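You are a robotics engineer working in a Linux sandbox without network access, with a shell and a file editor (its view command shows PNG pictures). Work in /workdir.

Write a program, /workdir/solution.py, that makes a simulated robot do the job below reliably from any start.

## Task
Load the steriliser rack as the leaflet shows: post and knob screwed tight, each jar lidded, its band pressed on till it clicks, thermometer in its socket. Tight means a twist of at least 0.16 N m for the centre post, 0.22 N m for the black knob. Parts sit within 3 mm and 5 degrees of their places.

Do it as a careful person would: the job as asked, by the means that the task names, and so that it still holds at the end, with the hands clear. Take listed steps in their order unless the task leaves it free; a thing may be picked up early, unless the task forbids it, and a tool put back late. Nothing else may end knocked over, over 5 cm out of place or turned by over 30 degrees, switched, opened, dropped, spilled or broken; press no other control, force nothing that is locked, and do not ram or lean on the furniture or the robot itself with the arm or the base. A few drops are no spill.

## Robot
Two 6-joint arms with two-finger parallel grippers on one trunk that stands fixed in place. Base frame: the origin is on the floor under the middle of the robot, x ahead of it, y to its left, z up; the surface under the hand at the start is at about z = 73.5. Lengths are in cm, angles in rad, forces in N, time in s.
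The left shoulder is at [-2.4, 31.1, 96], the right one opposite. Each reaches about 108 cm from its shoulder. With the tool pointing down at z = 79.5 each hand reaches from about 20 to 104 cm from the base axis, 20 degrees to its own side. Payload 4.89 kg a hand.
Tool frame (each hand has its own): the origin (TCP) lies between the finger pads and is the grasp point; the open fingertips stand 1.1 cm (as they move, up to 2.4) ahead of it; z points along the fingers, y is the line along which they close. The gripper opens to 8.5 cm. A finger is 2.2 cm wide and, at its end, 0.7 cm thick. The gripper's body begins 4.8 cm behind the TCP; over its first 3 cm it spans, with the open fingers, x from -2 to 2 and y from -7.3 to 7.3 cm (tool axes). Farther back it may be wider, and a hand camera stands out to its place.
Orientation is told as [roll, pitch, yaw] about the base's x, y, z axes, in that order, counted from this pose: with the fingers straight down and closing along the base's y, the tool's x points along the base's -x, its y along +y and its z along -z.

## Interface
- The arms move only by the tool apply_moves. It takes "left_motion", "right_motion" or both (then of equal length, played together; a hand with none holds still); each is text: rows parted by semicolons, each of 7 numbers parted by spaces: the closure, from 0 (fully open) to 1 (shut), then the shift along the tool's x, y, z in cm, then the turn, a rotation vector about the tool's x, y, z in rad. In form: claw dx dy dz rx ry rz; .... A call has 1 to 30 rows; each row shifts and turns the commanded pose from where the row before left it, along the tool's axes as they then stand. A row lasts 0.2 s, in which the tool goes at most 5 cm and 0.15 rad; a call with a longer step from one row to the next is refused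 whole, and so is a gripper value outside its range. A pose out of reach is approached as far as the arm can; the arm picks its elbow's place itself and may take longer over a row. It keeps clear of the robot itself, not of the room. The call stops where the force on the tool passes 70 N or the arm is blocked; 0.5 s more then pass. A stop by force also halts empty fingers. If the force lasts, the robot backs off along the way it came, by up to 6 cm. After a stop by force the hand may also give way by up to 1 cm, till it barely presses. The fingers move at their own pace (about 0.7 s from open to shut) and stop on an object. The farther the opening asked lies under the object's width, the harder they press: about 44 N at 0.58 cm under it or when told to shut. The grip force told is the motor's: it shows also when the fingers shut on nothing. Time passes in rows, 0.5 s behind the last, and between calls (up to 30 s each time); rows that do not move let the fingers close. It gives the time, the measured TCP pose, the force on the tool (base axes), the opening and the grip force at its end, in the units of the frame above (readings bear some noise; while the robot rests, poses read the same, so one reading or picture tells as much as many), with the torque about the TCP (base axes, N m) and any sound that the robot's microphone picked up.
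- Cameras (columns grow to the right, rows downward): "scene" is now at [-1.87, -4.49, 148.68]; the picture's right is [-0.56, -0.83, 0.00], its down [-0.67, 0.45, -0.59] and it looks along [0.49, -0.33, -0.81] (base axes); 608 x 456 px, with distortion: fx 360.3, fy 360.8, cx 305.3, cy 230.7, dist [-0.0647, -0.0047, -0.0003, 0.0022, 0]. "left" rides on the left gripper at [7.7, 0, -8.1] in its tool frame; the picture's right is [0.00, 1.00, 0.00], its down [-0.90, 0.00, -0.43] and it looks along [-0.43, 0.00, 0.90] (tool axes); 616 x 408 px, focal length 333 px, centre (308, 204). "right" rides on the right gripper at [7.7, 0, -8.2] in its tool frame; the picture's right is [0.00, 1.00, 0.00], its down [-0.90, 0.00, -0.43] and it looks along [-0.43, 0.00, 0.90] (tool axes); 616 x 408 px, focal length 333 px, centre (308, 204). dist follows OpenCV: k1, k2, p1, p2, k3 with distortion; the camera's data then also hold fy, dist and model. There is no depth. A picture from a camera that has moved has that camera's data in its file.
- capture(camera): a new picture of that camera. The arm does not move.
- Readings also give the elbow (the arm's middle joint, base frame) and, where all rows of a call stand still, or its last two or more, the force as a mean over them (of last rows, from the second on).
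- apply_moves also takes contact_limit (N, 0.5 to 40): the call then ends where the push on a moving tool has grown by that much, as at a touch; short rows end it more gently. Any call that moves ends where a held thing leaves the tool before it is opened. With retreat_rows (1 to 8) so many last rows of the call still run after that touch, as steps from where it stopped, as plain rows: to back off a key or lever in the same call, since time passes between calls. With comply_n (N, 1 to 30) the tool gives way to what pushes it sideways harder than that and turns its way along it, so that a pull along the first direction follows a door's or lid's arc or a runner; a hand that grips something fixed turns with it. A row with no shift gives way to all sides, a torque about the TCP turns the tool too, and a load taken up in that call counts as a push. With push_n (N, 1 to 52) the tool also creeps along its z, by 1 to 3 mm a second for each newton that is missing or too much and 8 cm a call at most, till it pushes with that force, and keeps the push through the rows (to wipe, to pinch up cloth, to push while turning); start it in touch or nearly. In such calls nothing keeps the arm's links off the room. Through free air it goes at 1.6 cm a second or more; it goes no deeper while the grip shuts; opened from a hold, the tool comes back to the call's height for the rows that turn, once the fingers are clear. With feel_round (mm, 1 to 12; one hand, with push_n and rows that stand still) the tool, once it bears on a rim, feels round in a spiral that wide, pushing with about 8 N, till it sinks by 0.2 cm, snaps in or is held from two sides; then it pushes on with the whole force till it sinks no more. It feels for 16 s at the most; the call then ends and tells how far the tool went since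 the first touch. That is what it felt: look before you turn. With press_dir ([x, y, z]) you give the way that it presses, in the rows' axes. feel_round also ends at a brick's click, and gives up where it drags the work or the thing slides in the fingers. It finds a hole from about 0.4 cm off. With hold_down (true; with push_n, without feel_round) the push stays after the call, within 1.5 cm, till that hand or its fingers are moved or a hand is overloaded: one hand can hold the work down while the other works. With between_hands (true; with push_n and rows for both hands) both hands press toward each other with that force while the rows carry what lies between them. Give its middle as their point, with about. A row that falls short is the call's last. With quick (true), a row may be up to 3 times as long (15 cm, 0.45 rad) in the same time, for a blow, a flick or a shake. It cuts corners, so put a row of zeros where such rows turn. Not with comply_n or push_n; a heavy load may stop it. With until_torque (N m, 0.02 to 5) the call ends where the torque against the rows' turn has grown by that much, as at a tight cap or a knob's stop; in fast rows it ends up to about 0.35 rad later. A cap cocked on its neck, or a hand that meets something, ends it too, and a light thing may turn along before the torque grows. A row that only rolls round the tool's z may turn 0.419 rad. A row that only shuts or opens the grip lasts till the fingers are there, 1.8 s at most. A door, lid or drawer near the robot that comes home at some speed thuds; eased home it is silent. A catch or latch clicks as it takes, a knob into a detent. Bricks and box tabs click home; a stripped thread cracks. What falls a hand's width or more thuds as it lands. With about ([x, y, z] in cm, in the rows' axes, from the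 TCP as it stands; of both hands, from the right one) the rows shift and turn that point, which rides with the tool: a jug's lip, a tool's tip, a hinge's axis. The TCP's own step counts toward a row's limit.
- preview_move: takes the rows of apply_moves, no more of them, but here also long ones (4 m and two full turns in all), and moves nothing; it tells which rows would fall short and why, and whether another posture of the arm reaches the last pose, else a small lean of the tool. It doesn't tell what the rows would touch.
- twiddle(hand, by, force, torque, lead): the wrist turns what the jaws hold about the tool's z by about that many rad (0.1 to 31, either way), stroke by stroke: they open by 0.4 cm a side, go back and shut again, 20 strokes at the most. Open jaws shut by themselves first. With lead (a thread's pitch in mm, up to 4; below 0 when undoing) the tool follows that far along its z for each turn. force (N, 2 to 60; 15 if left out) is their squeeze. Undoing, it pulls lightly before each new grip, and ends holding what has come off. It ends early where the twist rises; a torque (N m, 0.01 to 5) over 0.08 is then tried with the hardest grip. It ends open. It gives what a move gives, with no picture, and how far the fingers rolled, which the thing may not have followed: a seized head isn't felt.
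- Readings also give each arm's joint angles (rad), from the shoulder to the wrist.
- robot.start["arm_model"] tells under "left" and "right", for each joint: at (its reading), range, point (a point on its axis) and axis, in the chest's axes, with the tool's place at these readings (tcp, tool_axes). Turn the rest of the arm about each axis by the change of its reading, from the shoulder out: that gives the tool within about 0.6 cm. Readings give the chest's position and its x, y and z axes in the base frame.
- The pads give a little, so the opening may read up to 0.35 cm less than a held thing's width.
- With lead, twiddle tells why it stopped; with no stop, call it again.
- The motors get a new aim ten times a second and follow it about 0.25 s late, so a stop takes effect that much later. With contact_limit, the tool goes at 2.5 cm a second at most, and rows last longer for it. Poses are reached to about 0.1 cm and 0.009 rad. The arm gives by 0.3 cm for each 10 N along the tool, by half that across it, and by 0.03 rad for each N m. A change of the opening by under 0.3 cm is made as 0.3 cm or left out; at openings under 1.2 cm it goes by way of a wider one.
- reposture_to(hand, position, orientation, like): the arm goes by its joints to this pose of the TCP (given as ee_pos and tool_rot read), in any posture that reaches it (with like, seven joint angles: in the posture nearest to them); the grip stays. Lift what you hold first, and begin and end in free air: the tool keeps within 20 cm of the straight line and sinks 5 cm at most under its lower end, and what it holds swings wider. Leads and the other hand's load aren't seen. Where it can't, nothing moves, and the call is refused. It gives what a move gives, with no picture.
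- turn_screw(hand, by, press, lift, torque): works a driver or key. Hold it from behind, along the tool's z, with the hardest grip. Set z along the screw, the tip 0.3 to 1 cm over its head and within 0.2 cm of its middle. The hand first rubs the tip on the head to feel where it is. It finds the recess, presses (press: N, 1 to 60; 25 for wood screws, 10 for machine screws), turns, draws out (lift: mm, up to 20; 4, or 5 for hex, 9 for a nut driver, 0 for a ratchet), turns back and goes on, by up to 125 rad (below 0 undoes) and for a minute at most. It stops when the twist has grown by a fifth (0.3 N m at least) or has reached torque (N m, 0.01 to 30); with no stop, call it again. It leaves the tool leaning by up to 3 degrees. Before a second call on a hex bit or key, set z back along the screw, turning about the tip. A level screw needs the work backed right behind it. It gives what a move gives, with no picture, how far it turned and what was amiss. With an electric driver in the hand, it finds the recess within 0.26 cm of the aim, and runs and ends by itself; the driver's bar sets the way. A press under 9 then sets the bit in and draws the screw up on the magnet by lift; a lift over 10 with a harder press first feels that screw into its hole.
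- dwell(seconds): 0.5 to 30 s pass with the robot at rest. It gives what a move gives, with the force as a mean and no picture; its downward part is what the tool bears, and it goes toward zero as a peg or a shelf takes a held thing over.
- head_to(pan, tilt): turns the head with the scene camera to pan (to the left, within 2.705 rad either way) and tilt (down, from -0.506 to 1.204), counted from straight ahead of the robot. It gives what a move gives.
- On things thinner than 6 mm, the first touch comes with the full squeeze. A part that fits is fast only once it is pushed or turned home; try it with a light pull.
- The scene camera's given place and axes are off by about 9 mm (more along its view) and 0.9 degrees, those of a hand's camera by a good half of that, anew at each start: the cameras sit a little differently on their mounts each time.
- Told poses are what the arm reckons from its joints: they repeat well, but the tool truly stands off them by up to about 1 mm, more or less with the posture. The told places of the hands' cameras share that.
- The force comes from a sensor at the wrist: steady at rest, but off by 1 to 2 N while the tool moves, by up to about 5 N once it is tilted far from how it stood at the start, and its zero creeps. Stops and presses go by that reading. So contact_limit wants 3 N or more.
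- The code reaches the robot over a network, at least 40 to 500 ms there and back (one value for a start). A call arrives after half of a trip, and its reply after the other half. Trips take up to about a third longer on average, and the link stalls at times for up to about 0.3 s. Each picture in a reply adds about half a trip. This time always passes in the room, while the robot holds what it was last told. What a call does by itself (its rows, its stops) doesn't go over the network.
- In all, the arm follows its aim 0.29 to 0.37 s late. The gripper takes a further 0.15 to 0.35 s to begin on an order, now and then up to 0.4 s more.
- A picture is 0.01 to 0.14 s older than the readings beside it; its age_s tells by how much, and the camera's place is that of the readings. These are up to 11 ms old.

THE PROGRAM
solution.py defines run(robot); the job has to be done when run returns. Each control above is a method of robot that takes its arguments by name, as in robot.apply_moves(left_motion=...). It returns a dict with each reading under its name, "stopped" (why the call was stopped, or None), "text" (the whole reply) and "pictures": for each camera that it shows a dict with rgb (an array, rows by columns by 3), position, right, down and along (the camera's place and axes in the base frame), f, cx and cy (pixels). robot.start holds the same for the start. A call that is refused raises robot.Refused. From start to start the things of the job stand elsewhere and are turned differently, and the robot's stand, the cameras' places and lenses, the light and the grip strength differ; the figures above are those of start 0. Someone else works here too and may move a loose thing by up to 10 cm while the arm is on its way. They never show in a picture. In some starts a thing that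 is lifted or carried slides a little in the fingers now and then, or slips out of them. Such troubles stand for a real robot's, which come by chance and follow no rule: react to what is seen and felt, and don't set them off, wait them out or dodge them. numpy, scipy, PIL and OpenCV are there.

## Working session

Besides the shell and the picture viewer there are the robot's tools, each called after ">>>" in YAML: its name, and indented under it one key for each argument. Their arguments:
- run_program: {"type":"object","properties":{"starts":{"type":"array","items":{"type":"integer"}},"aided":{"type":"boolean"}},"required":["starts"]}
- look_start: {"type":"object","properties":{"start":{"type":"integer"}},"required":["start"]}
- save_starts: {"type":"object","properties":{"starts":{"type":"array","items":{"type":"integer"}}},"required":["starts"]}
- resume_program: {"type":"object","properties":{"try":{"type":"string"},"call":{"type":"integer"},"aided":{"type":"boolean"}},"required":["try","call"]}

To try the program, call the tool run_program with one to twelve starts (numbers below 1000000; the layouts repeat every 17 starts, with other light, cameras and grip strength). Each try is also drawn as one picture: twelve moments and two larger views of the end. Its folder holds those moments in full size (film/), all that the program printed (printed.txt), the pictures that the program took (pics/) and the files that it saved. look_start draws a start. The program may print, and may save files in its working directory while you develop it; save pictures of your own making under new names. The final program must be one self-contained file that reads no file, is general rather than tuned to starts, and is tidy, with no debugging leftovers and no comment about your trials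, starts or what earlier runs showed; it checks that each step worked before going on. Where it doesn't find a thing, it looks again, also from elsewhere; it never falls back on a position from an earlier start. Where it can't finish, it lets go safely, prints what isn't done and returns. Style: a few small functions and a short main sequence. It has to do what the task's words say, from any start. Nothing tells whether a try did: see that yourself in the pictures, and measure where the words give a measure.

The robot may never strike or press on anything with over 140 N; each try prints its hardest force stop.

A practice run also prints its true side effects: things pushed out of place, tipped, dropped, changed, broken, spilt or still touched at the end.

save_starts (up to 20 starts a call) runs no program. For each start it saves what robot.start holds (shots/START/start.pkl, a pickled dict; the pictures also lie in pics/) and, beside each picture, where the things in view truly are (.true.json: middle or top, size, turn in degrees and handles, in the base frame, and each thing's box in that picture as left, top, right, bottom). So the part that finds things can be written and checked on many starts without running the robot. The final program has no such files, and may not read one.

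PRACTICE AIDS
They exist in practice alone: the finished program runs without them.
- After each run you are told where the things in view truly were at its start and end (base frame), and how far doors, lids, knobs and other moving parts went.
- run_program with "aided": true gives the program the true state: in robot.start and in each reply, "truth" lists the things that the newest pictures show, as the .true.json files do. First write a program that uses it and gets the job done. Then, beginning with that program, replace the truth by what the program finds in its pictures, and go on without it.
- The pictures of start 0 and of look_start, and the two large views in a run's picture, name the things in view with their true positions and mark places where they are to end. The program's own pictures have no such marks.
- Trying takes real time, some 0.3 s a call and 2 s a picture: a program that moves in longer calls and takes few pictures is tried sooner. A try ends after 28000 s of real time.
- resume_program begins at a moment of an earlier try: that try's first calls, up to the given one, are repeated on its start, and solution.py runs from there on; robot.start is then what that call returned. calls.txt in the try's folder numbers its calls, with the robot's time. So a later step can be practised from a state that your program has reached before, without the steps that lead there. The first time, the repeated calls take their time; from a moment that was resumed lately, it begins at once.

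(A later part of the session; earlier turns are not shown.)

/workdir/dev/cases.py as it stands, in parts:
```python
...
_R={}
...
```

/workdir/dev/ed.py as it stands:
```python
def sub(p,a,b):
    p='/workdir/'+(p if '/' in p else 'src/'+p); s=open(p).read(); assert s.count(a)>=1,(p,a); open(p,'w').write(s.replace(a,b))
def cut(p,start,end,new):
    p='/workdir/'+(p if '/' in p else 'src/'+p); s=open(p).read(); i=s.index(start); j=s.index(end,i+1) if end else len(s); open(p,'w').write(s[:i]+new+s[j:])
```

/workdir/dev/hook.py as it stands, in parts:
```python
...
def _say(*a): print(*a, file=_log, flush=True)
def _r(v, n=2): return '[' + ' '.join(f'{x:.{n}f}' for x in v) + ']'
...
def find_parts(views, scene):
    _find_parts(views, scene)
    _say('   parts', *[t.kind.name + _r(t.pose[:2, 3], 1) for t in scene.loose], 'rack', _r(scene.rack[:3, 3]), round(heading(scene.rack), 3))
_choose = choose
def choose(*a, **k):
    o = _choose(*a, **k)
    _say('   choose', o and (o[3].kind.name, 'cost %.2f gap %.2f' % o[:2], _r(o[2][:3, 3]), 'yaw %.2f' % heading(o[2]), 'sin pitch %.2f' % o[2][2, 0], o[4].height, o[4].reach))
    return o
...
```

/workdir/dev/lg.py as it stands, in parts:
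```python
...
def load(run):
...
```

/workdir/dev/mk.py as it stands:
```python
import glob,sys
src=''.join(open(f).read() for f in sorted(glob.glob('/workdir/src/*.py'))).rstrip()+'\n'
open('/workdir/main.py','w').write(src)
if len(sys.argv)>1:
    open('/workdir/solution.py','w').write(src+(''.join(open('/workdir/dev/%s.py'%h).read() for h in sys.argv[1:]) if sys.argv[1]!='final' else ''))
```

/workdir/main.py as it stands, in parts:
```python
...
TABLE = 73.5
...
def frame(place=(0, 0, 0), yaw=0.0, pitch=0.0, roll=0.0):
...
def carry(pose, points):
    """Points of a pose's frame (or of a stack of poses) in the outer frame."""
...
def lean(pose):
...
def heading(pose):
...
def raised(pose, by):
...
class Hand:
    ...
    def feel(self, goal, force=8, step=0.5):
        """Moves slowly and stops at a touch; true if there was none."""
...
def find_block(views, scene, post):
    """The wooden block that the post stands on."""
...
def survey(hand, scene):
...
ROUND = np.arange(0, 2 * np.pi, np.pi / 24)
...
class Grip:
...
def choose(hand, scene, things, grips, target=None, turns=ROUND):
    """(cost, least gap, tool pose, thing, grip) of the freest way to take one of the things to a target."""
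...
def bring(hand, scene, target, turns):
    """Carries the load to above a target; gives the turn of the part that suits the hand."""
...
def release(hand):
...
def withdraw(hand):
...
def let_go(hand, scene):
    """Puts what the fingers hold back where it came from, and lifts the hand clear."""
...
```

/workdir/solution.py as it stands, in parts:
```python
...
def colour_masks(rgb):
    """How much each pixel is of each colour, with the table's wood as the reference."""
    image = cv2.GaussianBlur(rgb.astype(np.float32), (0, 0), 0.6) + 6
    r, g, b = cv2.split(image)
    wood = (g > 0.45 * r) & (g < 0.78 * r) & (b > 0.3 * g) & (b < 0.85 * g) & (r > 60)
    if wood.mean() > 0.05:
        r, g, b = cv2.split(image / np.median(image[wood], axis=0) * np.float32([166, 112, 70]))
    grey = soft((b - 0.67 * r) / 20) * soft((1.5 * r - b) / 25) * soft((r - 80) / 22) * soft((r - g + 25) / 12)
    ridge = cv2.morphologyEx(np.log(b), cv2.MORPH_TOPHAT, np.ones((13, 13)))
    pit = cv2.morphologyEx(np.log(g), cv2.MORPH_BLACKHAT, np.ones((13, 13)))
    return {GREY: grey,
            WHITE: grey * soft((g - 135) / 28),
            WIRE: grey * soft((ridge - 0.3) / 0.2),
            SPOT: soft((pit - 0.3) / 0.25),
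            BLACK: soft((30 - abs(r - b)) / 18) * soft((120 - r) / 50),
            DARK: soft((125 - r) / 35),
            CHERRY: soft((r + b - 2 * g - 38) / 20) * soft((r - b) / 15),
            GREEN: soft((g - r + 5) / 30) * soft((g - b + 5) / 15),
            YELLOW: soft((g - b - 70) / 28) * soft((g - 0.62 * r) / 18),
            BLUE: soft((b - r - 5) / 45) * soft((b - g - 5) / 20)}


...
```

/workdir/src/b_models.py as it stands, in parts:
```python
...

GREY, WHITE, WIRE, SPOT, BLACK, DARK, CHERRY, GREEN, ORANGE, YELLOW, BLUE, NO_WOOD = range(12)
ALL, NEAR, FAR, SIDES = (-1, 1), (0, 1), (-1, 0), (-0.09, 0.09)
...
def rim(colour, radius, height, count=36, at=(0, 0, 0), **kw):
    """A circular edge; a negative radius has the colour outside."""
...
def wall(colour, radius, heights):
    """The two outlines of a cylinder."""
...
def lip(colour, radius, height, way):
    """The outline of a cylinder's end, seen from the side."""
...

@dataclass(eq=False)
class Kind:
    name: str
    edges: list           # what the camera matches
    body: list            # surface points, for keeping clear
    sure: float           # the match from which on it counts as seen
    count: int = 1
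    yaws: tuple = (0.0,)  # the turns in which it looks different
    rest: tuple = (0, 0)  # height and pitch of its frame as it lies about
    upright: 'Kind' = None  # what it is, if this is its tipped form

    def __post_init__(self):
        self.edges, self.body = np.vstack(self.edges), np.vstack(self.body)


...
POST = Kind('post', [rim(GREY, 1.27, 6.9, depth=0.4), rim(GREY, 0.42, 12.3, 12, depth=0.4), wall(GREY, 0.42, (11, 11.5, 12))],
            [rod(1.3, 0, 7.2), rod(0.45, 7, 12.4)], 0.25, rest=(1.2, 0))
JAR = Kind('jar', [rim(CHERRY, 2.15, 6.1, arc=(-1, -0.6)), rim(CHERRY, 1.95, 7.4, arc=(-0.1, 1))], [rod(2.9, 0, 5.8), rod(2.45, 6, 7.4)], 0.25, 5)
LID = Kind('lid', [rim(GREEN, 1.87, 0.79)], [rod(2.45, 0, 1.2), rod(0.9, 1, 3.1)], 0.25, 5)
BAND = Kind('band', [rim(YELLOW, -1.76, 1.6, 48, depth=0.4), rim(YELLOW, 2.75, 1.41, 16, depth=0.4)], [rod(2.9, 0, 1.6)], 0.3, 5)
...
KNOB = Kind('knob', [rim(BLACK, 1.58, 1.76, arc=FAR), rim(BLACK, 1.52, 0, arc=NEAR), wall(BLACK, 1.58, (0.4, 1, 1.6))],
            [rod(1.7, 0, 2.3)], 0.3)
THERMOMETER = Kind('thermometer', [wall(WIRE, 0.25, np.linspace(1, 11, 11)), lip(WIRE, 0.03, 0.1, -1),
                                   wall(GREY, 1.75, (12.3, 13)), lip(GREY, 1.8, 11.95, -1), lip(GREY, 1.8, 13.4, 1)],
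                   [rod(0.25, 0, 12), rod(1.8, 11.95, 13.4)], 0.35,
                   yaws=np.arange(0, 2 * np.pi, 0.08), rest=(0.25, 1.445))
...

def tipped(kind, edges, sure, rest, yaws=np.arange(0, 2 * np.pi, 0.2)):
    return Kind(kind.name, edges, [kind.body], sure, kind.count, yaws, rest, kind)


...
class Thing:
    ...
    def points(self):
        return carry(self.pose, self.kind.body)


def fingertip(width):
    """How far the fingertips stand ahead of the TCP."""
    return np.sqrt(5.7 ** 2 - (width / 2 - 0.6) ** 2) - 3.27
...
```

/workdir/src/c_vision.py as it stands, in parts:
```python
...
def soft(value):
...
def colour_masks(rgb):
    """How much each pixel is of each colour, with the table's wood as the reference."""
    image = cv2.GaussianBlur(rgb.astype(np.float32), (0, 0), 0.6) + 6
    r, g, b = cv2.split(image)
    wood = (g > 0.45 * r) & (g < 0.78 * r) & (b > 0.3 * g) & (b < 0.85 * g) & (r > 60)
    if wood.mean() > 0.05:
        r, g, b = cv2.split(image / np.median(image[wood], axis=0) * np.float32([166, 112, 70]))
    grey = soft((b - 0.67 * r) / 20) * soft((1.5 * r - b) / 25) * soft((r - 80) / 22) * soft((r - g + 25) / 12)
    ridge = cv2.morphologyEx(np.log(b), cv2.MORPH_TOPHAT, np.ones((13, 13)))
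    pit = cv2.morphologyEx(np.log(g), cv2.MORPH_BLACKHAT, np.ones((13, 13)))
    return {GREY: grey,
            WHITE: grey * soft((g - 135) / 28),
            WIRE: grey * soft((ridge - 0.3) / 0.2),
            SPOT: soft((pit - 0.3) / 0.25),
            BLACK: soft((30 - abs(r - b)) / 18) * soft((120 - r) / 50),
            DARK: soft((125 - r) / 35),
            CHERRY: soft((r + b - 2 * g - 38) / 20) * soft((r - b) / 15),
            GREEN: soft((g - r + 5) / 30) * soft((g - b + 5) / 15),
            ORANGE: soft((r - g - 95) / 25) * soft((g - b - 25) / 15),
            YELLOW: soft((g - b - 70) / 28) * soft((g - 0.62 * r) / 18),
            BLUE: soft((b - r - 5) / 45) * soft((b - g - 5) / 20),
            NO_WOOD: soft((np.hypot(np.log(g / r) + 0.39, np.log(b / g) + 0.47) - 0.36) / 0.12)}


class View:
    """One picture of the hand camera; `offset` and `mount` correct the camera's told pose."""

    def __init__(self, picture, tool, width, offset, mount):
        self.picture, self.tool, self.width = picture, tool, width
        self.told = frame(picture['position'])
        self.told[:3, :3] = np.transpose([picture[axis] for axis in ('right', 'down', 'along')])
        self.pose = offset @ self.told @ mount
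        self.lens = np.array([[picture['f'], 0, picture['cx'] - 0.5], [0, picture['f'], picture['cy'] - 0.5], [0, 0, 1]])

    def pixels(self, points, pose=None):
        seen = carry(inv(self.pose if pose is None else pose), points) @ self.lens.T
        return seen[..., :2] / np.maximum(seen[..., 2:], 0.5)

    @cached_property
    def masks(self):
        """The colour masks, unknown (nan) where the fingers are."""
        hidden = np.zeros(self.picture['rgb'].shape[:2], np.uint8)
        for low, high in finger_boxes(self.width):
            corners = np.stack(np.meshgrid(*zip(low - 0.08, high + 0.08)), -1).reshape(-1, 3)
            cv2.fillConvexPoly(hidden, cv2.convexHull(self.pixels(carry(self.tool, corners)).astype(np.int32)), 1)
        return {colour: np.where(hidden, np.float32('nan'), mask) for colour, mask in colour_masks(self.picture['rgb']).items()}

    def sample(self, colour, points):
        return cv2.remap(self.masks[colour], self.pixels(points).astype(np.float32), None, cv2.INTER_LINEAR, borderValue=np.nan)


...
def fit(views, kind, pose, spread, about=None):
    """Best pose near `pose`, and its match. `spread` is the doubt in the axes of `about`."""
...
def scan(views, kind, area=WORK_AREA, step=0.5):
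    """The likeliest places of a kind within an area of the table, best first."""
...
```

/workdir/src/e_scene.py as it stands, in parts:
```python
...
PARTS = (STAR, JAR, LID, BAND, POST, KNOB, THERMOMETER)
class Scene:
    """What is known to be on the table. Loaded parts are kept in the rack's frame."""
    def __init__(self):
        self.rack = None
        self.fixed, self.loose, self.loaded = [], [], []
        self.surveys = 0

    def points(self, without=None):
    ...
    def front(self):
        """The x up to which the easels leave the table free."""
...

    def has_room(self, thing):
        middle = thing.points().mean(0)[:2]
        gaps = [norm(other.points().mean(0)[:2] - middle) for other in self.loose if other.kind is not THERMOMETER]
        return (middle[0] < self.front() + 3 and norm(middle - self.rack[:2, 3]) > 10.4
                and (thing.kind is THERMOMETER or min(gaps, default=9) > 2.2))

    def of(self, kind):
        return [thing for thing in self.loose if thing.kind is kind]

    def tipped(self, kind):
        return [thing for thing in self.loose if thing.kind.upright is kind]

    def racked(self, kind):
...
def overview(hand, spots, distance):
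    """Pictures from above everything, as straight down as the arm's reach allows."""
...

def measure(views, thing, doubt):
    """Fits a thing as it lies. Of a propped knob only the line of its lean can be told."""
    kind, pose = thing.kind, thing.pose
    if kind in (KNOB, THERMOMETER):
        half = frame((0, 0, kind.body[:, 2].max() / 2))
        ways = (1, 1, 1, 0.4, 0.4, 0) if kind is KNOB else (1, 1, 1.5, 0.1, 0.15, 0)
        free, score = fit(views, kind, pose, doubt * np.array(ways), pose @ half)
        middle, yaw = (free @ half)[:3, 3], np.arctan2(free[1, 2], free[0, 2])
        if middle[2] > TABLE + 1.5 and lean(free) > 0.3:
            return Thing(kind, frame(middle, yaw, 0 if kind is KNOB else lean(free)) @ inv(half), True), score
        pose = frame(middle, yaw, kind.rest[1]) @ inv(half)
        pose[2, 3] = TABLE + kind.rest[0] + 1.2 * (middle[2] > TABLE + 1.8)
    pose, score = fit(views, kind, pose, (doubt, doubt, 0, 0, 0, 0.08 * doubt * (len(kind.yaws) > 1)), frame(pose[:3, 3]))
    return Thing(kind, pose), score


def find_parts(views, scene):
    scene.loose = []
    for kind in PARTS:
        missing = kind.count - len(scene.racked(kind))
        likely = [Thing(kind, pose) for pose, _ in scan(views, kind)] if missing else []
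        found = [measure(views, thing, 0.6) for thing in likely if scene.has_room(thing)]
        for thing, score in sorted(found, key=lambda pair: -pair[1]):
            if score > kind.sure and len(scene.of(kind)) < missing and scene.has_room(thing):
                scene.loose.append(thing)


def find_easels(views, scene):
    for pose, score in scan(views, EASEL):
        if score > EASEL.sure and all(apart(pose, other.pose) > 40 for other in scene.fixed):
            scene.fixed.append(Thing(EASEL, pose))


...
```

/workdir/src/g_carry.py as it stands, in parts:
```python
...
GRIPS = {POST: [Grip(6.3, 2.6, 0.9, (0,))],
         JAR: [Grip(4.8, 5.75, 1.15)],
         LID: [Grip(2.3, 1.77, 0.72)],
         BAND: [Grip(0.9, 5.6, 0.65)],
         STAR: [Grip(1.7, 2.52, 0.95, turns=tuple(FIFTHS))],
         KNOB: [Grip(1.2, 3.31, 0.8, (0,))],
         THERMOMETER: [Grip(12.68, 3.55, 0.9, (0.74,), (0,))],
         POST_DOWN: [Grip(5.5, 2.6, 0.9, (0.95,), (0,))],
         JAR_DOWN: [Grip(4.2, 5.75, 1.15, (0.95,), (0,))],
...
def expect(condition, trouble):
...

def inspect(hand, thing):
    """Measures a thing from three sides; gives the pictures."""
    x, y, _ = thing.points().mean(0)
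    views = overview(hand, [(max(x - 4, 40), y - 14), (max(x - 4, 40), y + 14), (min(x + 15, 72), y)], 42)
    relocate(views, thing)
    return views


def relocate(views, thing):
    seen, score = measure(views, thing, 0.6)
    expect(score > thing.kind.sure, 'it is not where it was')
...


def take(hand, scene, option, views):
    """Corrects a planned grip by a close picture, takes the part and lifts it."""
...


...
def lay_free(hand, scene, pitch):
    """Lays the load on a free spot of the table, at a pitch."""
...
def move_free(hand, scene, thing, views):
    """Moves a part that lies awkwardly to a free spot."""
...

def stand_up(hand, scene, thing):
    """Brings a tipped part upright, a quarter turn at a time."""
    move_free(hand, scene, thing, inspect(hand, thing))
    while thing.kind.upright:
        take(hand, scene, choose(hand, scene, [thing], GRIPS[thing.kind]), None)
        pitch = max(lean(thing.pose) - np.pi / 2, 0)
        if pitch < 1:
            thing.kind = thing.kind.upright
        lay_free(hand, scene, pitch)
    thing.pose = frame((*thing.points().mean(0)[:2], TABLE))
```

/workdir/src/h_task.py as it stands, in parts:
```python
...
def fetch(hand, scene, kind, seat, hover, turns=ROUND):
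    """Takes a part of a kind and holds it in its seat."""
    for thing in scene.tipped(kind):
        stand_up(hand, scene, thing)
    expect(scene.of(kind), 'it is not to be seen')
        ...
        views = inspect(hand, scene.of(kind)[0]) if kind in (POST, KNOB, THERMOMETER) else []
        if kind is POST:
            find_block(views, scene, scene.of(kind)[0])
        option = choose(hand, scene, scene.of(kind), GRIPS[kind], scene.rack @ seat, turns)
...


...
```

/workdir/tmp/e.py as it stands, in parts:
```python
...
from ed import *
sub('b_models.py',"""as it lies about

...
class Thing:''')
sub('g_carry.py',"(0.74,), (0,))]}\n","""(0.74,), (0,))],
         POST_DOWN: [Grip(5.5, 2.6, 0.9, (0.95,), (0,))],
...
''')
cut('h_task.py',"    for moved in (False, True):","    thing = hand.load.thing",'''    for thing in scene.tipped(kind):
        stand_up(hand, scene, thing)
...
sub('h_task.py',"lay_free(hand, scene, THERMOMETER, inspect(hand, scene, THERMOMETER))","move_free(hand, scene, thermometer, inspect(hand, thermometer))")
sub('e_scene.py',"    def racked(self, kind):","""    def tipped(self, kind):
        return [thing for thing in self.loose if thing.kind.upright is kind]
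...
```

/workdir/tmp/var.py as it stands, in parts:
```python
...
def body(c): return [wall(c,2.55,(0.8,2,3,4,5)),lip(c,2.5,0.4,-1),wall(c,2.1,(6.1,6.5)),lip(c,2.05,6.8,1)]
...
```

```bash
cd /workdir && python - <<'E'
import sys; sys.path.insert(0,'dev')
from ed import *
sub('b_models.py','GREY, WHITE, WIRE, SPOT, BLACK, DARK, CHERRY, GREEN, ORANGE, YELLOW, BLUE, NO_WOOD = range(12)','GREY, WHITE, WIRE, SPOT, BLACK, DARK, CHERRY, RED, PALE, GREEN, ORANGE, YELLOW, BLUE = range(13)')
cut('c_vision.py',"soft((b - g - 5) / 20),\n            NO_WOOD","\n\n\nclass View","soft((b - g - 5) / 20)}")
sub('c_vision.py',"            GREEN: soft(","            RED: soft((0.59 - g / r) / 0.05),\n            PALE: soft((g / r - 0.76) / 0.06),\n            GREEN: soft(")
cut('b_models.py','def tipped(kind','@dataclass(eq=False)\nclass Thing','''def fallen(kind, edges, sure, rest):
    """A way in which a part may lie after a fall."""
    yaws = np.arange(0, 2 * np.pi, 0.2) if np.sin(rest[1]) > 0.1 else (0.0,)
    return Kind(kind.name, edges, [kind.body], sure, kind.count, yaws, rest, kind)


JAR_DOWN = fallen(JAR, [wall(RED, 2.55, (0.8, 2, 3, 4, 5)), wall(RED, 2.1, (6.1, 6.5)), lip(RED, 2.5, 0.4, -1),
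                        lip(PALE, 2.1, 6.8, -1), lip(PALE, 2.4, 7.4, 1)], 0.22, (2.9, np.pi / 2))
LID_DOWN = fallen(LID, [rim(GREEN, 1.7, 0), rim(ORANGE, 2.4, 0.1, depth=0.3)], 0.3, (2.58, 2.42))
BAND_OVER = fallen(BAND, [rim(YELLOW, -1.76, 1.45, 48, depth=0.4), rim(YELLOW, 2.8, 0, 16, depth=0.2)], 0.27, (1.6, np.pi))
POST_OFF = fallen(POST, [POST.edges], POST.sure, (0, 0))
POST_DOWN = fallen(POST, [wall(GREY, 0.9, (0.5, 2, 3.5, 5, 6.5)), lip(GREY, 1, 0, -1),
                          wall(WIRE, 0.35, (8.5, 10, 11, 12)), lip(WIRE, 0.3, 12.4, 1)], 0.35, (1.27, np.pi / 2))
FALLEN = (JAR_DOWN, LID_DOWN, BAND_OVER, POST_OFF, POST_DOWN)


''')
sub('b_models.py',"what it is, if this is its tipped form","what it is, if this is a fallen form")
sub('e_scene.py',"        self.surveys = 0\n","        self.surveys, self.wanted = 0, None\n")
sub('e_scene.py',"def tipped(self, kind)","def fallen(self, kind)")
cut('e_scene.py','def measure(','def find_easels','''def measure(views, thing, doubt):
    """Fits a thing as it lies. Of a propped knob only the line of its lean can be told."""
    kind, pose = thing.kind, thing.pose
    half = frame((0, 0, kind.body[:, 2].max() / 2))
    if kind in (KNOB, THERMOMETER):
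        ways = (1, 1, 1, 0.4, 0.4, 0) if kind is KNOB else (1, 1, 1.5, 0.1, 0.15, 0)
        free, score = fit(views, kind, pose, doubt * np.array(ways), pose @ half)
        middle, yaw = (free @ half)[:3, 3], np.arctan2(free[1, 2], free[0, 2])
        if middle[2] > TABLE + 1.5 and lean(free) > 0.3:
            return Thing(kind, frame(middle, yaw, 0 if kind is KNOB else lean(free)) @ inv(half), True), score
        pose = frame(middle, yaw, kind.rest[1]) @ inv(half)
        pose[2, 3] = TABLE + kind.rest[0] + 1.2 * (middle[2] > TABLE + 1.8)
    about, spread = frame((pose @ half)[:3, 3]), (doubt, doubt, 0, 0, 0, 0.15 * doubt * (kind in FALLEN or 0.5) * (len(kind.yaws) > 1))
    starts = [about @ frame(yaw=yaw) @ inv(about) @ pose for yaw in ((0, np.pi) if kind is JAR_DOWN else (0,))]
    pose, score = max((fit(views, kind, start, spread, about) for start in starts), key=lambda pair: pair[1])
    return Thing(kind, pose), score


def find_parts(views, scene):
    """Finds the parts that are not yet loaded. One of the kind in work may have fallen over."""
    scene.loose = []
    for kind in PARTS:
        missing = kind.count - len(scene.racked(kind))
        forms = [kind] + [form for form in FALLEN if form.upright is kind is scene.wanted]
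        likely = [Thing(form, pose) for form in forms if missing for pose, _ in scan(views, form)]
        found = [measure(views, thing, 0.6) for thing in likely if scene.has_room(thing)]
        for thing, score in sorted(found, key=lambda pair: -pair[1]):
            if score > thing.kind.sure and len(scene.of(kind) + scene.fallen(kind)) < missing and scene.has_room(thing):
                scene.loose.append(thing)


''')
sub('e_scene.py',"0.15 * doubt * (kind in FALLEN or 0.5) * (len(kind.yaws) > 1))","0.1 * doubt * (len(kind.yaws) > 1))")
cut('g_carry.py',"         POST_DOWN: [","\n\n\n@dataclass",'''         POST_OFF: [Grip(6.3, 2.6, 0.9, (0,))],
         POST_DOWN: [Grip(5.5, 2.6, 0.9, (0.95,), (0,))],
         JAR_DOWN: [Grip(4.2, 5.75, 1.15, (0.95,), (0,))],
         LID_DOWN: [Grip(0.6, 4.8, 0.9, (0.95,), (0,))],
         BAND_OVER: [Grip(0.8, 5.6, 0.9, (0.95,), (0,))]}''')
cut('g_carry.py','def stand_up(',None,'''def stand_up(hand, scene, thing):
    """Brings a fallen part upright, a quarter turn at a time."""
    move_free(hand, scene, thing, inspect(hand, thing))
    while lean(thing.pose) > 1:
        take(hand, scene, choose(hand, scene, [thing], GRIPS[thing.kind]), None)
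        lay_free(hand, scene, max(lean(thing.pose) - np.pi / 2, 0))
    thing.kind, thing.pose = thing.kind.upright, frame((*thing.points().mean(0)[:2], TABLE))


''')
sub('h_task.py',"    for thing in scene.tipped(kind):\n","    scene.wanted = kind\n    for thing in scene.fallen(kind):\n")
sub('h_task.py',"        if kind is POST:\n","        if kind is POST and scene.of(kind)[0].pose[2, 3] > TABLE + 0.6:\n")
E
python dev/mk.py; cat dev/t_parts.py; cat > dev/t_fallen.py <<'E'
import sys; sys.path.insert(0,'dev')
from cases import *
# every survey of the runs, with each kind wanted
for run in sys.argv[2:]:
    V,F=load(run)
    S=[v for v in V.values() if 'table_views' in v.who]
    G=[S[i:i+6] for i in range(6,len(S),6)][:int(sys.argv[1])]
    rack=[np.array(f['pose']) for f in F if f['fit']=='rack'][0]
    for g in G:
        for kind in (JAR,LID,BAND,POST):
            sc=Scene(); sc.rack=rack; sc.wanted=kind
            forms=[kind]+[f for f in FALLEN if f.upright is kind]
            found=[measure(g,t,0.6) for t in [Thing(f,p) for f in forms for p,_ in scan(g,f)] if sc.has_room(t) and t.pose[0,3]<80]
            out=[]; kept=[]
            for t,s in sorted(found,key=lambda p:-p[1]):
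                c=t.points().mean(0)
                if s<0.18: continue
                same=[k for k in kept if norm(k[0]-c[:2])<2.2]
                nm='U' if t.kind is kind else 'F' if t.kind is not POST_OFF else 'O'
                if same: same[0][1].append('%s%.2f'%(nm,s))
                else: kept.append((c[:2],['%s%.2f'%(nm,s)]))
            print(run[4:],g[0].n,kind.name,*['(%.0f,%.0f)'%tuple(c)+'/'.join(x[:2]) for c,x in kept],flush=True)
E
(python dev/t_fallen.py 2 019_start25 019_start31 018_start23 > tmp/f1.txt &  python dev/t_fallen.py 2 019_start41 017_start3 018_start18 > tmp/f2.txt; wait); cat tmp/f1.txt tmp/f2.txt
```

```text
import sys,os,glob; sys.path.insert(0,'dev')
from off import *
cals=pickle.load(open('tmp/cals.pkl','rb'))
def off(s): return cals[s][1][:2,3]-truth(s,RACK)[0]['centre'][:2]
for s in map(int,sys.argv[1:]):
    m,rk=cals[s]; t0=time.time()
    S=[view(f'data/{s}/survey{i}.pkl',m) for i in range(6) if os.path.exists(f'data/{s}/survey{i}.pkl')]
    sc=Scene(); sc.rack=rk
    find_easels(S,sc); find_parts(S,sc)
    pickle.dump(([(t.kind.name,t.pose) for t in sc.fixed],[(t.kind.name,t.pose) for t in sc.loose],rk),open(f'tmp/scene{s}.pkl','wb'))
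    o=[]
    for kind in PARTS:
        T=truth(s,kind); d=[]
        for th in sc.of(kind):
            c=th.pose[:3,3]+th.pose[:3,2]*(6.7 if kind is THERMOMETER else 1.1 if kind is KNOB else 0)
            d.append(min([norm(c[:2]-off(s)-t['centre'][:2]) for t in T]+[99]))
        o.append('%s %d/%d %.2f'%(kind.name[:5],len(d),len(T),max(d+[0])))
    th=sc.of(THERMOMETER); k=sc.of(KNOB)
    print(s,len(sc.fixed),' | '.join(o),'th',[(round(np.degrees(lean(t.pose))),round(match(S,THERMOMETER,t.pose[None],.2)[0],2)) for t in th],[t['tilt'] for t in truth(s,THERMOMETER)],'kn',[(round(np.degrees(lean(t.pose))),round(t.pose[2,3]-73.5,1)) for t in k],'%.0fs'%(time.time()-t0),flush=True)
start25 214 jar (37,-22)U0.62/F0.19 (52,-24)U0.61 (46,7)U0.59/F0.23 (64,-22)U0.58/F0.27 (70,30)F0.40 (32,17)U0.23 (16,-63)F0.20 (47,-94)F0.19
start25 214 lid (66,-56)U0.73/F0.20 (48,-74)U0.65 (28,-59)U0.63/F0.20 (34,-37)U0.59 (46,-96)F0.50/U0.27
start25 214 band (63,9)U0.81/F0.32 (49,-58)U0.76/F0.29 (38,-63)U0.72/F0.23 (36,-76)U0.71/F0.31 (33,-6)F0.40/U0.26
start25 214 post (65,-65)U0.41/O0.30 (72,-1)F0.39 (65,-79)F0.37 (72,-10)F0.35 (36,-38)U0.26/O0.21
start25 234 jar (46,7)U0.74 (52,-24)U0.59/F0.22 (37,-22)U0.57/F0.37 (64,-22)U0.46 (76,17)F0.38 (31,17)F0.34 (46,9)F0.32 (62,-76)F0.26 (78,21)F0.24 (45,-97)U0.20
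start25 234 lid (48,-74)U0.70 (34,-37)U0.66/F0.20 (66,-56)U0.63 (28,-59)U0.62/F0.20 (46,-96)F0.49/U0.25
start25 234 band (63,9)U0.80/F0.46 (38,-63)U0.77/F0.22 (49,-58)U0.74/F0.24 (36,-76)U0.71/F0.26 (33,-6)U0.29/F0.29
start25 234 post (65,-65)U0.40 (65,-79)F0.37 (54,-111)F0.34 (72,-81)F0.24 (62,-105)O0.22/U0.20
start31 241 jar (56,-29)U0.65 (34,-12)U0.62/F0.29 (35,-40)U0.52/F0.24 (35,-51)U0.52/F0.30 (53,27)F0.21 (36,-34)U0.21 (43,15)F0.19 (39,25)F0.18
start31 241 lid (54,-94)U0.76/F0.29 (45,-84)U0.69 (64,-92)U0.69/F0.22 (36,-62)U0.67
start31 241 band (54,-72)U0.77/F0.31 (50,-62)U0.75/F0.26 (54,-83)U0.73/F0.35 (32,-91)U0.68/F0.63 (27,-3)U0.47
start31 241 post (38,-26)F0.63/F0.31 (60,-63)F0.36 (57,-64)F0.34 (28,11)O0.23 (23,-15)O0.18
start31 261 jar (56,-29)U0.66 (35,-40)U0.65/F0.23 (35,-51)U0.61/F0.24 (34,-12)U0.58/F0.33 (66,21)F0.27/F0.26 (69,21)F0.26 (37,-46)U0.18
start31 261 lid (54,-95)U0.71 (45,-84)U0.69/F0.19 (64,-92)U0.69 (36,-62)U0.66
start31 261 band (54,-83)U0.80/F0.39 (54,-72)U0.79/F0.35 (50,-62)U0.72/F0.23 (27,-3)U0.38/F0.27 (32,-91)F0.29/U0.19
start31 261 post (38,-26)F0.53/F0.27 (72,-8)F0.36 (72,-37)F0.33 (53,-108)U0.28 (54,-104)O0.19
start23 97 jar (43,-24)U0.62 (47,-11)U0.60 (42,-34)U0.56 (37,-2)U0.55 (72,27)F0.41 (28,14)F0.41 (74,-20)F0.37/F0.37 (57,28)F0.31/F0.31 (38,23)F0.29 (65,17)F0.26
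start23 97 lid (51,-93)U0.75/F0.34 (53,-101)U0.67/F0.27 (59,-86)U0.66/F0.24 (51,-83)U0.64 (31,-92)U0.64/F0.33
start23 97 band (65,-94)U0.71/F0.67 (46,-74)U0.67/F0.28 (64,-62)U0.67/F0.35 (49,7)U0.66/F0.25 (57,-74)U0.65/F0.37
start23 97 post (45,-60)F0.36/F0.23 (77,-37)F0.32 (77,-29)F0.30
start23 211 jar (78,14)F0.43 (19,-56)F0.34 (74,-20)F0.31/F0.30 (69,25)F0.29 (19,-54)F0.26
start23 211 lid (59,-86)U0.71 (51,-83)U0.70 (53,-101)U0.69/F0.19 (51,-93)U0.69 (31,-92)U0.61/F0.21
start23 211 band (46,-74)U0.69/F0.35 (57,-74)U0.69/F0.29 (49,7)U0.68/F0.38 (64,-62)U0.65/F0.20 (65,-94)U0.64/F0.34
start23 211 post (45,-60)F0.43/U0.20 (77,-6)F0.36 (44,-56)F0.35 (77,-37)F0.32 (46,-54)O0.20 (63,-108)U0.19 (46,-68)U0.18
start41 291 jar (52,-25)U0.69 (36,-22)U0.62/F0.21 (29,6)U0.56/F0.27 (44,-3)U0.46/F0.20 (70,29)F0.44 (58,-113)F0.26 (16,-58)F0.22 (33,-80)F0.18
start41 291 lid (46,-83)U0.75/F0.18 (40,-65)U0.70 (29,-66)U0.68 (34,-43)U0.64
start41 291 band (62,-92)U0.79/F0.74 (48,-60)U0.76/F0.27 (31,-86)U0.73/F0.65 (29,-77)U0.64/F0.30 (49,9)F0.33/U0.31
start41 291 post (36,-61)F0.41 (72,-33)F0.33 (36,-58)F0.33 (72,-10)F0.32
start41 311 jar (29,6)U0.71/F0.47 (44,-3)U0.64/F0.32 (52,-25)U0.55/F0.23 (80,-107)F0.54 (36,-22)U0.51/F0.24 (70,24)F0.29 (66,22)F0.21
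start41 311 lid (46,-83)U0.73/F0.21 (29,-66)U0.70/F0.22 (40,-65)U0.69 (34,-43)U0.68/F0.20
start41 311 band (62,-92)U0.78/F0.35 (48,-59)U0.75/F0.29 (31,-86)U0.61/F0.24 (29,-77)U0.58/F0.20 (49,9)F0.41/U0.30
start41 311 post (36,-61)F0.47 (36,-56)F0.36 (72,-32)F0.31
start3 85 jar (32,-20)U0.73/F0.28 (45,-12)U0.70/F0.23 (57,-23)U0.64 (39,-28)U0.61 (36,-46)U0.58/F0.28 (70,28)F0.43 (14,-61)F0.25 (16,-58)F0.23
start3 85 lid (56,-90)U0.80/F0.26 (65,-57)U0.77/F0.19 (39,-58)U0.71 (37,-72)U0.68 (25,-78)U0.66
start3 85 band (66,-89)U0.91/F0.74 (57,-56)U0.87/F0.33 (51,-64)U0.85/F0.29 (47,-74)U0.82/F0.21 (43,-1)U0.70/F0.25
start3 85 post (46,-80)F0.45 (72,-8)F0.32 (51,-85)F0.28 (29,14)O0.24/U0.23 (23,18)U0.23/O0.19
start3 145 jar (39,-28)U0.69/F0.32 (32,-20)U0.67/F0.27 (57,-23)U0.64/F0.20 (30,-44)F0.45 (66,22)F0.22
start3 145 lid (56,-90)U0.75 (37,-71)U0.71/F0.19 (65,-57)U0.69 (25,-78)U0.68 (39,-58)U0.65
start3 145 band (51,-64)U0.87/F0.28 (47,-74)U0.85/F0.32 (66,-89)U0.84/F0.26 (57,-56)U0.81/F0.19 (43,-1)U0.81/F0.65
start3 145 post (72,-31)F0.33 (46,-79)F0.33 (48,-83)F0.28 (60,-100)U0.27 (63,-101)O0.24 (55,-107)U0.22/O0.19 (55,-104)O0.18
start18 404 jar (31,12)F0.49 (58,26)F0.40/F0.30 (58,14)F0.33 (62,21)F0.32 (69,26)F0.27 (78,-81)F0.24 (40,23)F0.22
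start18 404 lid
start18 404 band (62,-61)U0.78/F0.31 (55,6)F0.41/U0.30
start18 404 post (58,-74)F0.31 (49,13)U0.18
start18 472 jar (80,15)F0.47 (21,-31)F0.42 (23,-54)F0.36 (69,22)F0.32 (20,-53)F0.31 (78,-82)F0.20
start18 472 lid
start18 472 band (62,-61)U0.73/F0.19 (55,6)F0.37/U0.21
start18 472 post (62,-74)F0.33 (55,-74)F0.30
```

```bash
cd /workdir && python - <<'E'
import sys; sys.path.insert(0,'dev')
from ed import *
sub('b_models.py',"lip(PALE, 2.4, 7.4, 1)], 0.22,","lip(PALE, 2.4, 7.4, 1)], 0.26,")
sub('b_models.py',"lip(WIRE, 0.3, 12.4, 1)], 0.35,","lip(WIRE, 0.3, 12.4, 1)], 0.48,")
sub('b_models.py',"""        return carry(self.pose, self.kind.body)
""","""        return carry(self.pose, self.kind.body)

    def middle(self):
        return self.points().mean(0)[:2]
""")
cut('e_scene.py','    def has_room(','    def of(','''    def has_room(self, thing):
        x, y = middle = thing.middle()
        gaps = [norm(other.middle() - middle) for other in self.loose if other.kind is not THERMOMETER]
        on_table = x > self.front() - 48 and abs(y - self.rack[1, 3]) < 54
        return (x < self.front() + 3 and norm(middle - self.rack[:2, 3]) > 10.4 and (on_table or thing.kind not in FALLEN)
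                and (thing.kind is THERMOMETER or min(gaps, default=9) > 2.2))

''')
cut('g_carry.py','def inspect(','def take(','''def look_round(hand, thing):
    """Pictures of a thing from three sides."""
    x, y = thing.middle()
    return overview(hand, [(max(x - 4, 40), y - 14), (max(x - 4, 40), y + 14), (min(x + 15, 72), y)], 42)


def relocate(views, thing):
    """Measures a thing anew. One that seemed fallen may turn out to stand."""
    forms = [thing]
    if thing.kind.upright:
        forms.append(Thing(thing.kind.upright, frame((*thing.middle(), TABLE + thing.kind.upright.rest[0]))))
    seen, score = max((measure(views, form, 0.6) for form in forms), key=lambda pair: pair[1])
    expect(score > seen.kind.sure, 'it is not where it was')
    thing.kind, thing.pose, thing.propped = seen.kind, seen.pose, seen.propped


def inspect(hand, thing):
    views = look_round(hand, thing)
    relocate(views, thing)
    return views


''')
cut('g_carry.py','def stand_up(',None,'''def stand_up(hand, scene, thing):
    """Brings a fallen part upright, a quarter turn at a time."""
    views = inspect(hand, thing)
    if thing.kind.upright:
        move_free(hand, scene, thing, views)
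        while lean(thing.pose) > 1:
            take(hand, scene, choose(hand, scene, [thing], GRIPS[thing.kind]), None)
            lay_free(hand, scene, max(lean(thing.pose) - np.pi / 2, 0))
        thing.kind, thing.pose = thing.kind.upright or thing.kind, frame((*thing.middle(), TABLE))


''')
# fold look_round back into inspect
cut('g_carry.py','def look_round(','def relocate(','')
cut('g_carry.py','def inspect(','def take(','''def inspect(hand, thing):
    """Measures a thing from three sides; gives the pictures."""
    x, y = thing.middle()
    views = overview(hand, [(max(x - 4, 40), y - 14), (max(x - 4, 40), y + 14), (min(x + 15, 72), y)], 42)
    relocate(views, thing)
    return views


''')
E
python dev/mk.py; grep -n "points().mean" src/*.py
```

```text
src/b_models.py:121:        return self.points().mean(0)[:2]
```

```bash
cd /workdir && cat > dev/exp.py <<'E'

def _tip(hand, scene, kind, down, pitches, rnd):
    g = GRIPS[down][0]
    things = scene.of(kind)
    for i, pitch in enumerate(pitches):
        grips = [Grip(g.height, g.width, g.reach, (-0.62,), tuple(ROUND) if i == 0 else (0,))]
        option = choose(hand, scene, things, grips)
        expect(option, 'no tipping grip')
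        thing = option[3]; things = [thing]
        if i == 0: home = thing.middle()
        take(hand, scene, option, [] if i == 0 else None)
        if i == 0:
            hand.load.held = hand.load.held @ frame(yaw=heading(hand.load.origin) - heading(thing.pose))
        thing.kind = down
        keep = GRIPS[down]
        if i + 1 < len(pitches): GRIPS[down] = [Grip(g.height, g.width, g.reach, (-0.62,), (0,))]
        try: lay_free(hand, scene, pitch)
        finally: GRIPS[down] = keep
    if kind in (JAR, POST):
        take(hand, scene, choose(hand, scene, [thing], [Grip(g.height, g.width, 0.7, (0,), (0, np.pi))]), None)
        body = carry(frame(yaw=rnd.uniform(-3, 3), pitch=pitch), kind.body)
        yaw = rnd.uniform(-3, 3); body = carry(frame(yaw=yaw, pitch=pitch), kind.body)
        spot = frame((*(home if kind is JAR else thing.middle()) - body.mean(0)[:2], TABLE - body[:, 2].min()), yaw, pitch)
        tool = spot @ bring(hand, scene, spot, (0,)) @ inv(hand.load.held)
        hand.feel(raised(tool, 1.5), 5, 1); hand.feel(raised(tool, -0.3), 4, 0.2)
        thing.pose = spot; release(hand); withdraw(hand)
    _say('   TIPPED', kind.name, _r(thing.middle()), heading(thing.pose), lean(thing.pose))
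    return thing

_steps = steps
def steps(scene):
    rnd = np.random.default_rng(int(abs(scene.rack[0, 3]) * 1000))
    def job(hand, scene, kind, down, pitches):
        try:
            if kind is POST: find_block(inspect(hand, scene.of(POST)[0]), scene, scene.of(POST)[0])
            _tip(hand, scene, kind, down, pitches, rnd)
        except Mishap as m: print('tipping', kind.name, m); let_go(hand, scene)
        scene.wanted = kind
        survey(hand, scene)
        print(kind.name, 'fallen seen:', [_r(t.middle(), 1) for t in scene.fallen(kind)])
    todo = {'post': (POST, POST_DOWN, [np.pi / 2]), 'jar': (JAR, JAR_DOWN, [np.pi / 2]), 'lid': (LID, LID_DOWN, [1.9]), 'band': (BAND, BAND_OVER, [np.pi / 2, np.pi])}
    for step in _steps(scene):
        if step[0] in todo and step[1] is not uncover: yield ('tip', job, *todo.pop(step[0]))
        yield step
E
python - <<'E'
import sys; sys.path.insert(0,'dev')
from ed import *
sub('dev/hook.py',"*[t.kind.name + _r(t.pose[:2, 3], 1) for t in scene.loose]","*[t.kind.name + '!' * (t.kind in FALLEN) + _r(t.middle(), 1) for t in scene.loose]")
sub('dev/hook.py',"    _say('   choose', o and","    _say('   choose', o and")
E
python dev/mk.py hook exp && python -c "import solution" && rm -f log.txt views.jsonl
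```

```text
(no output)
```

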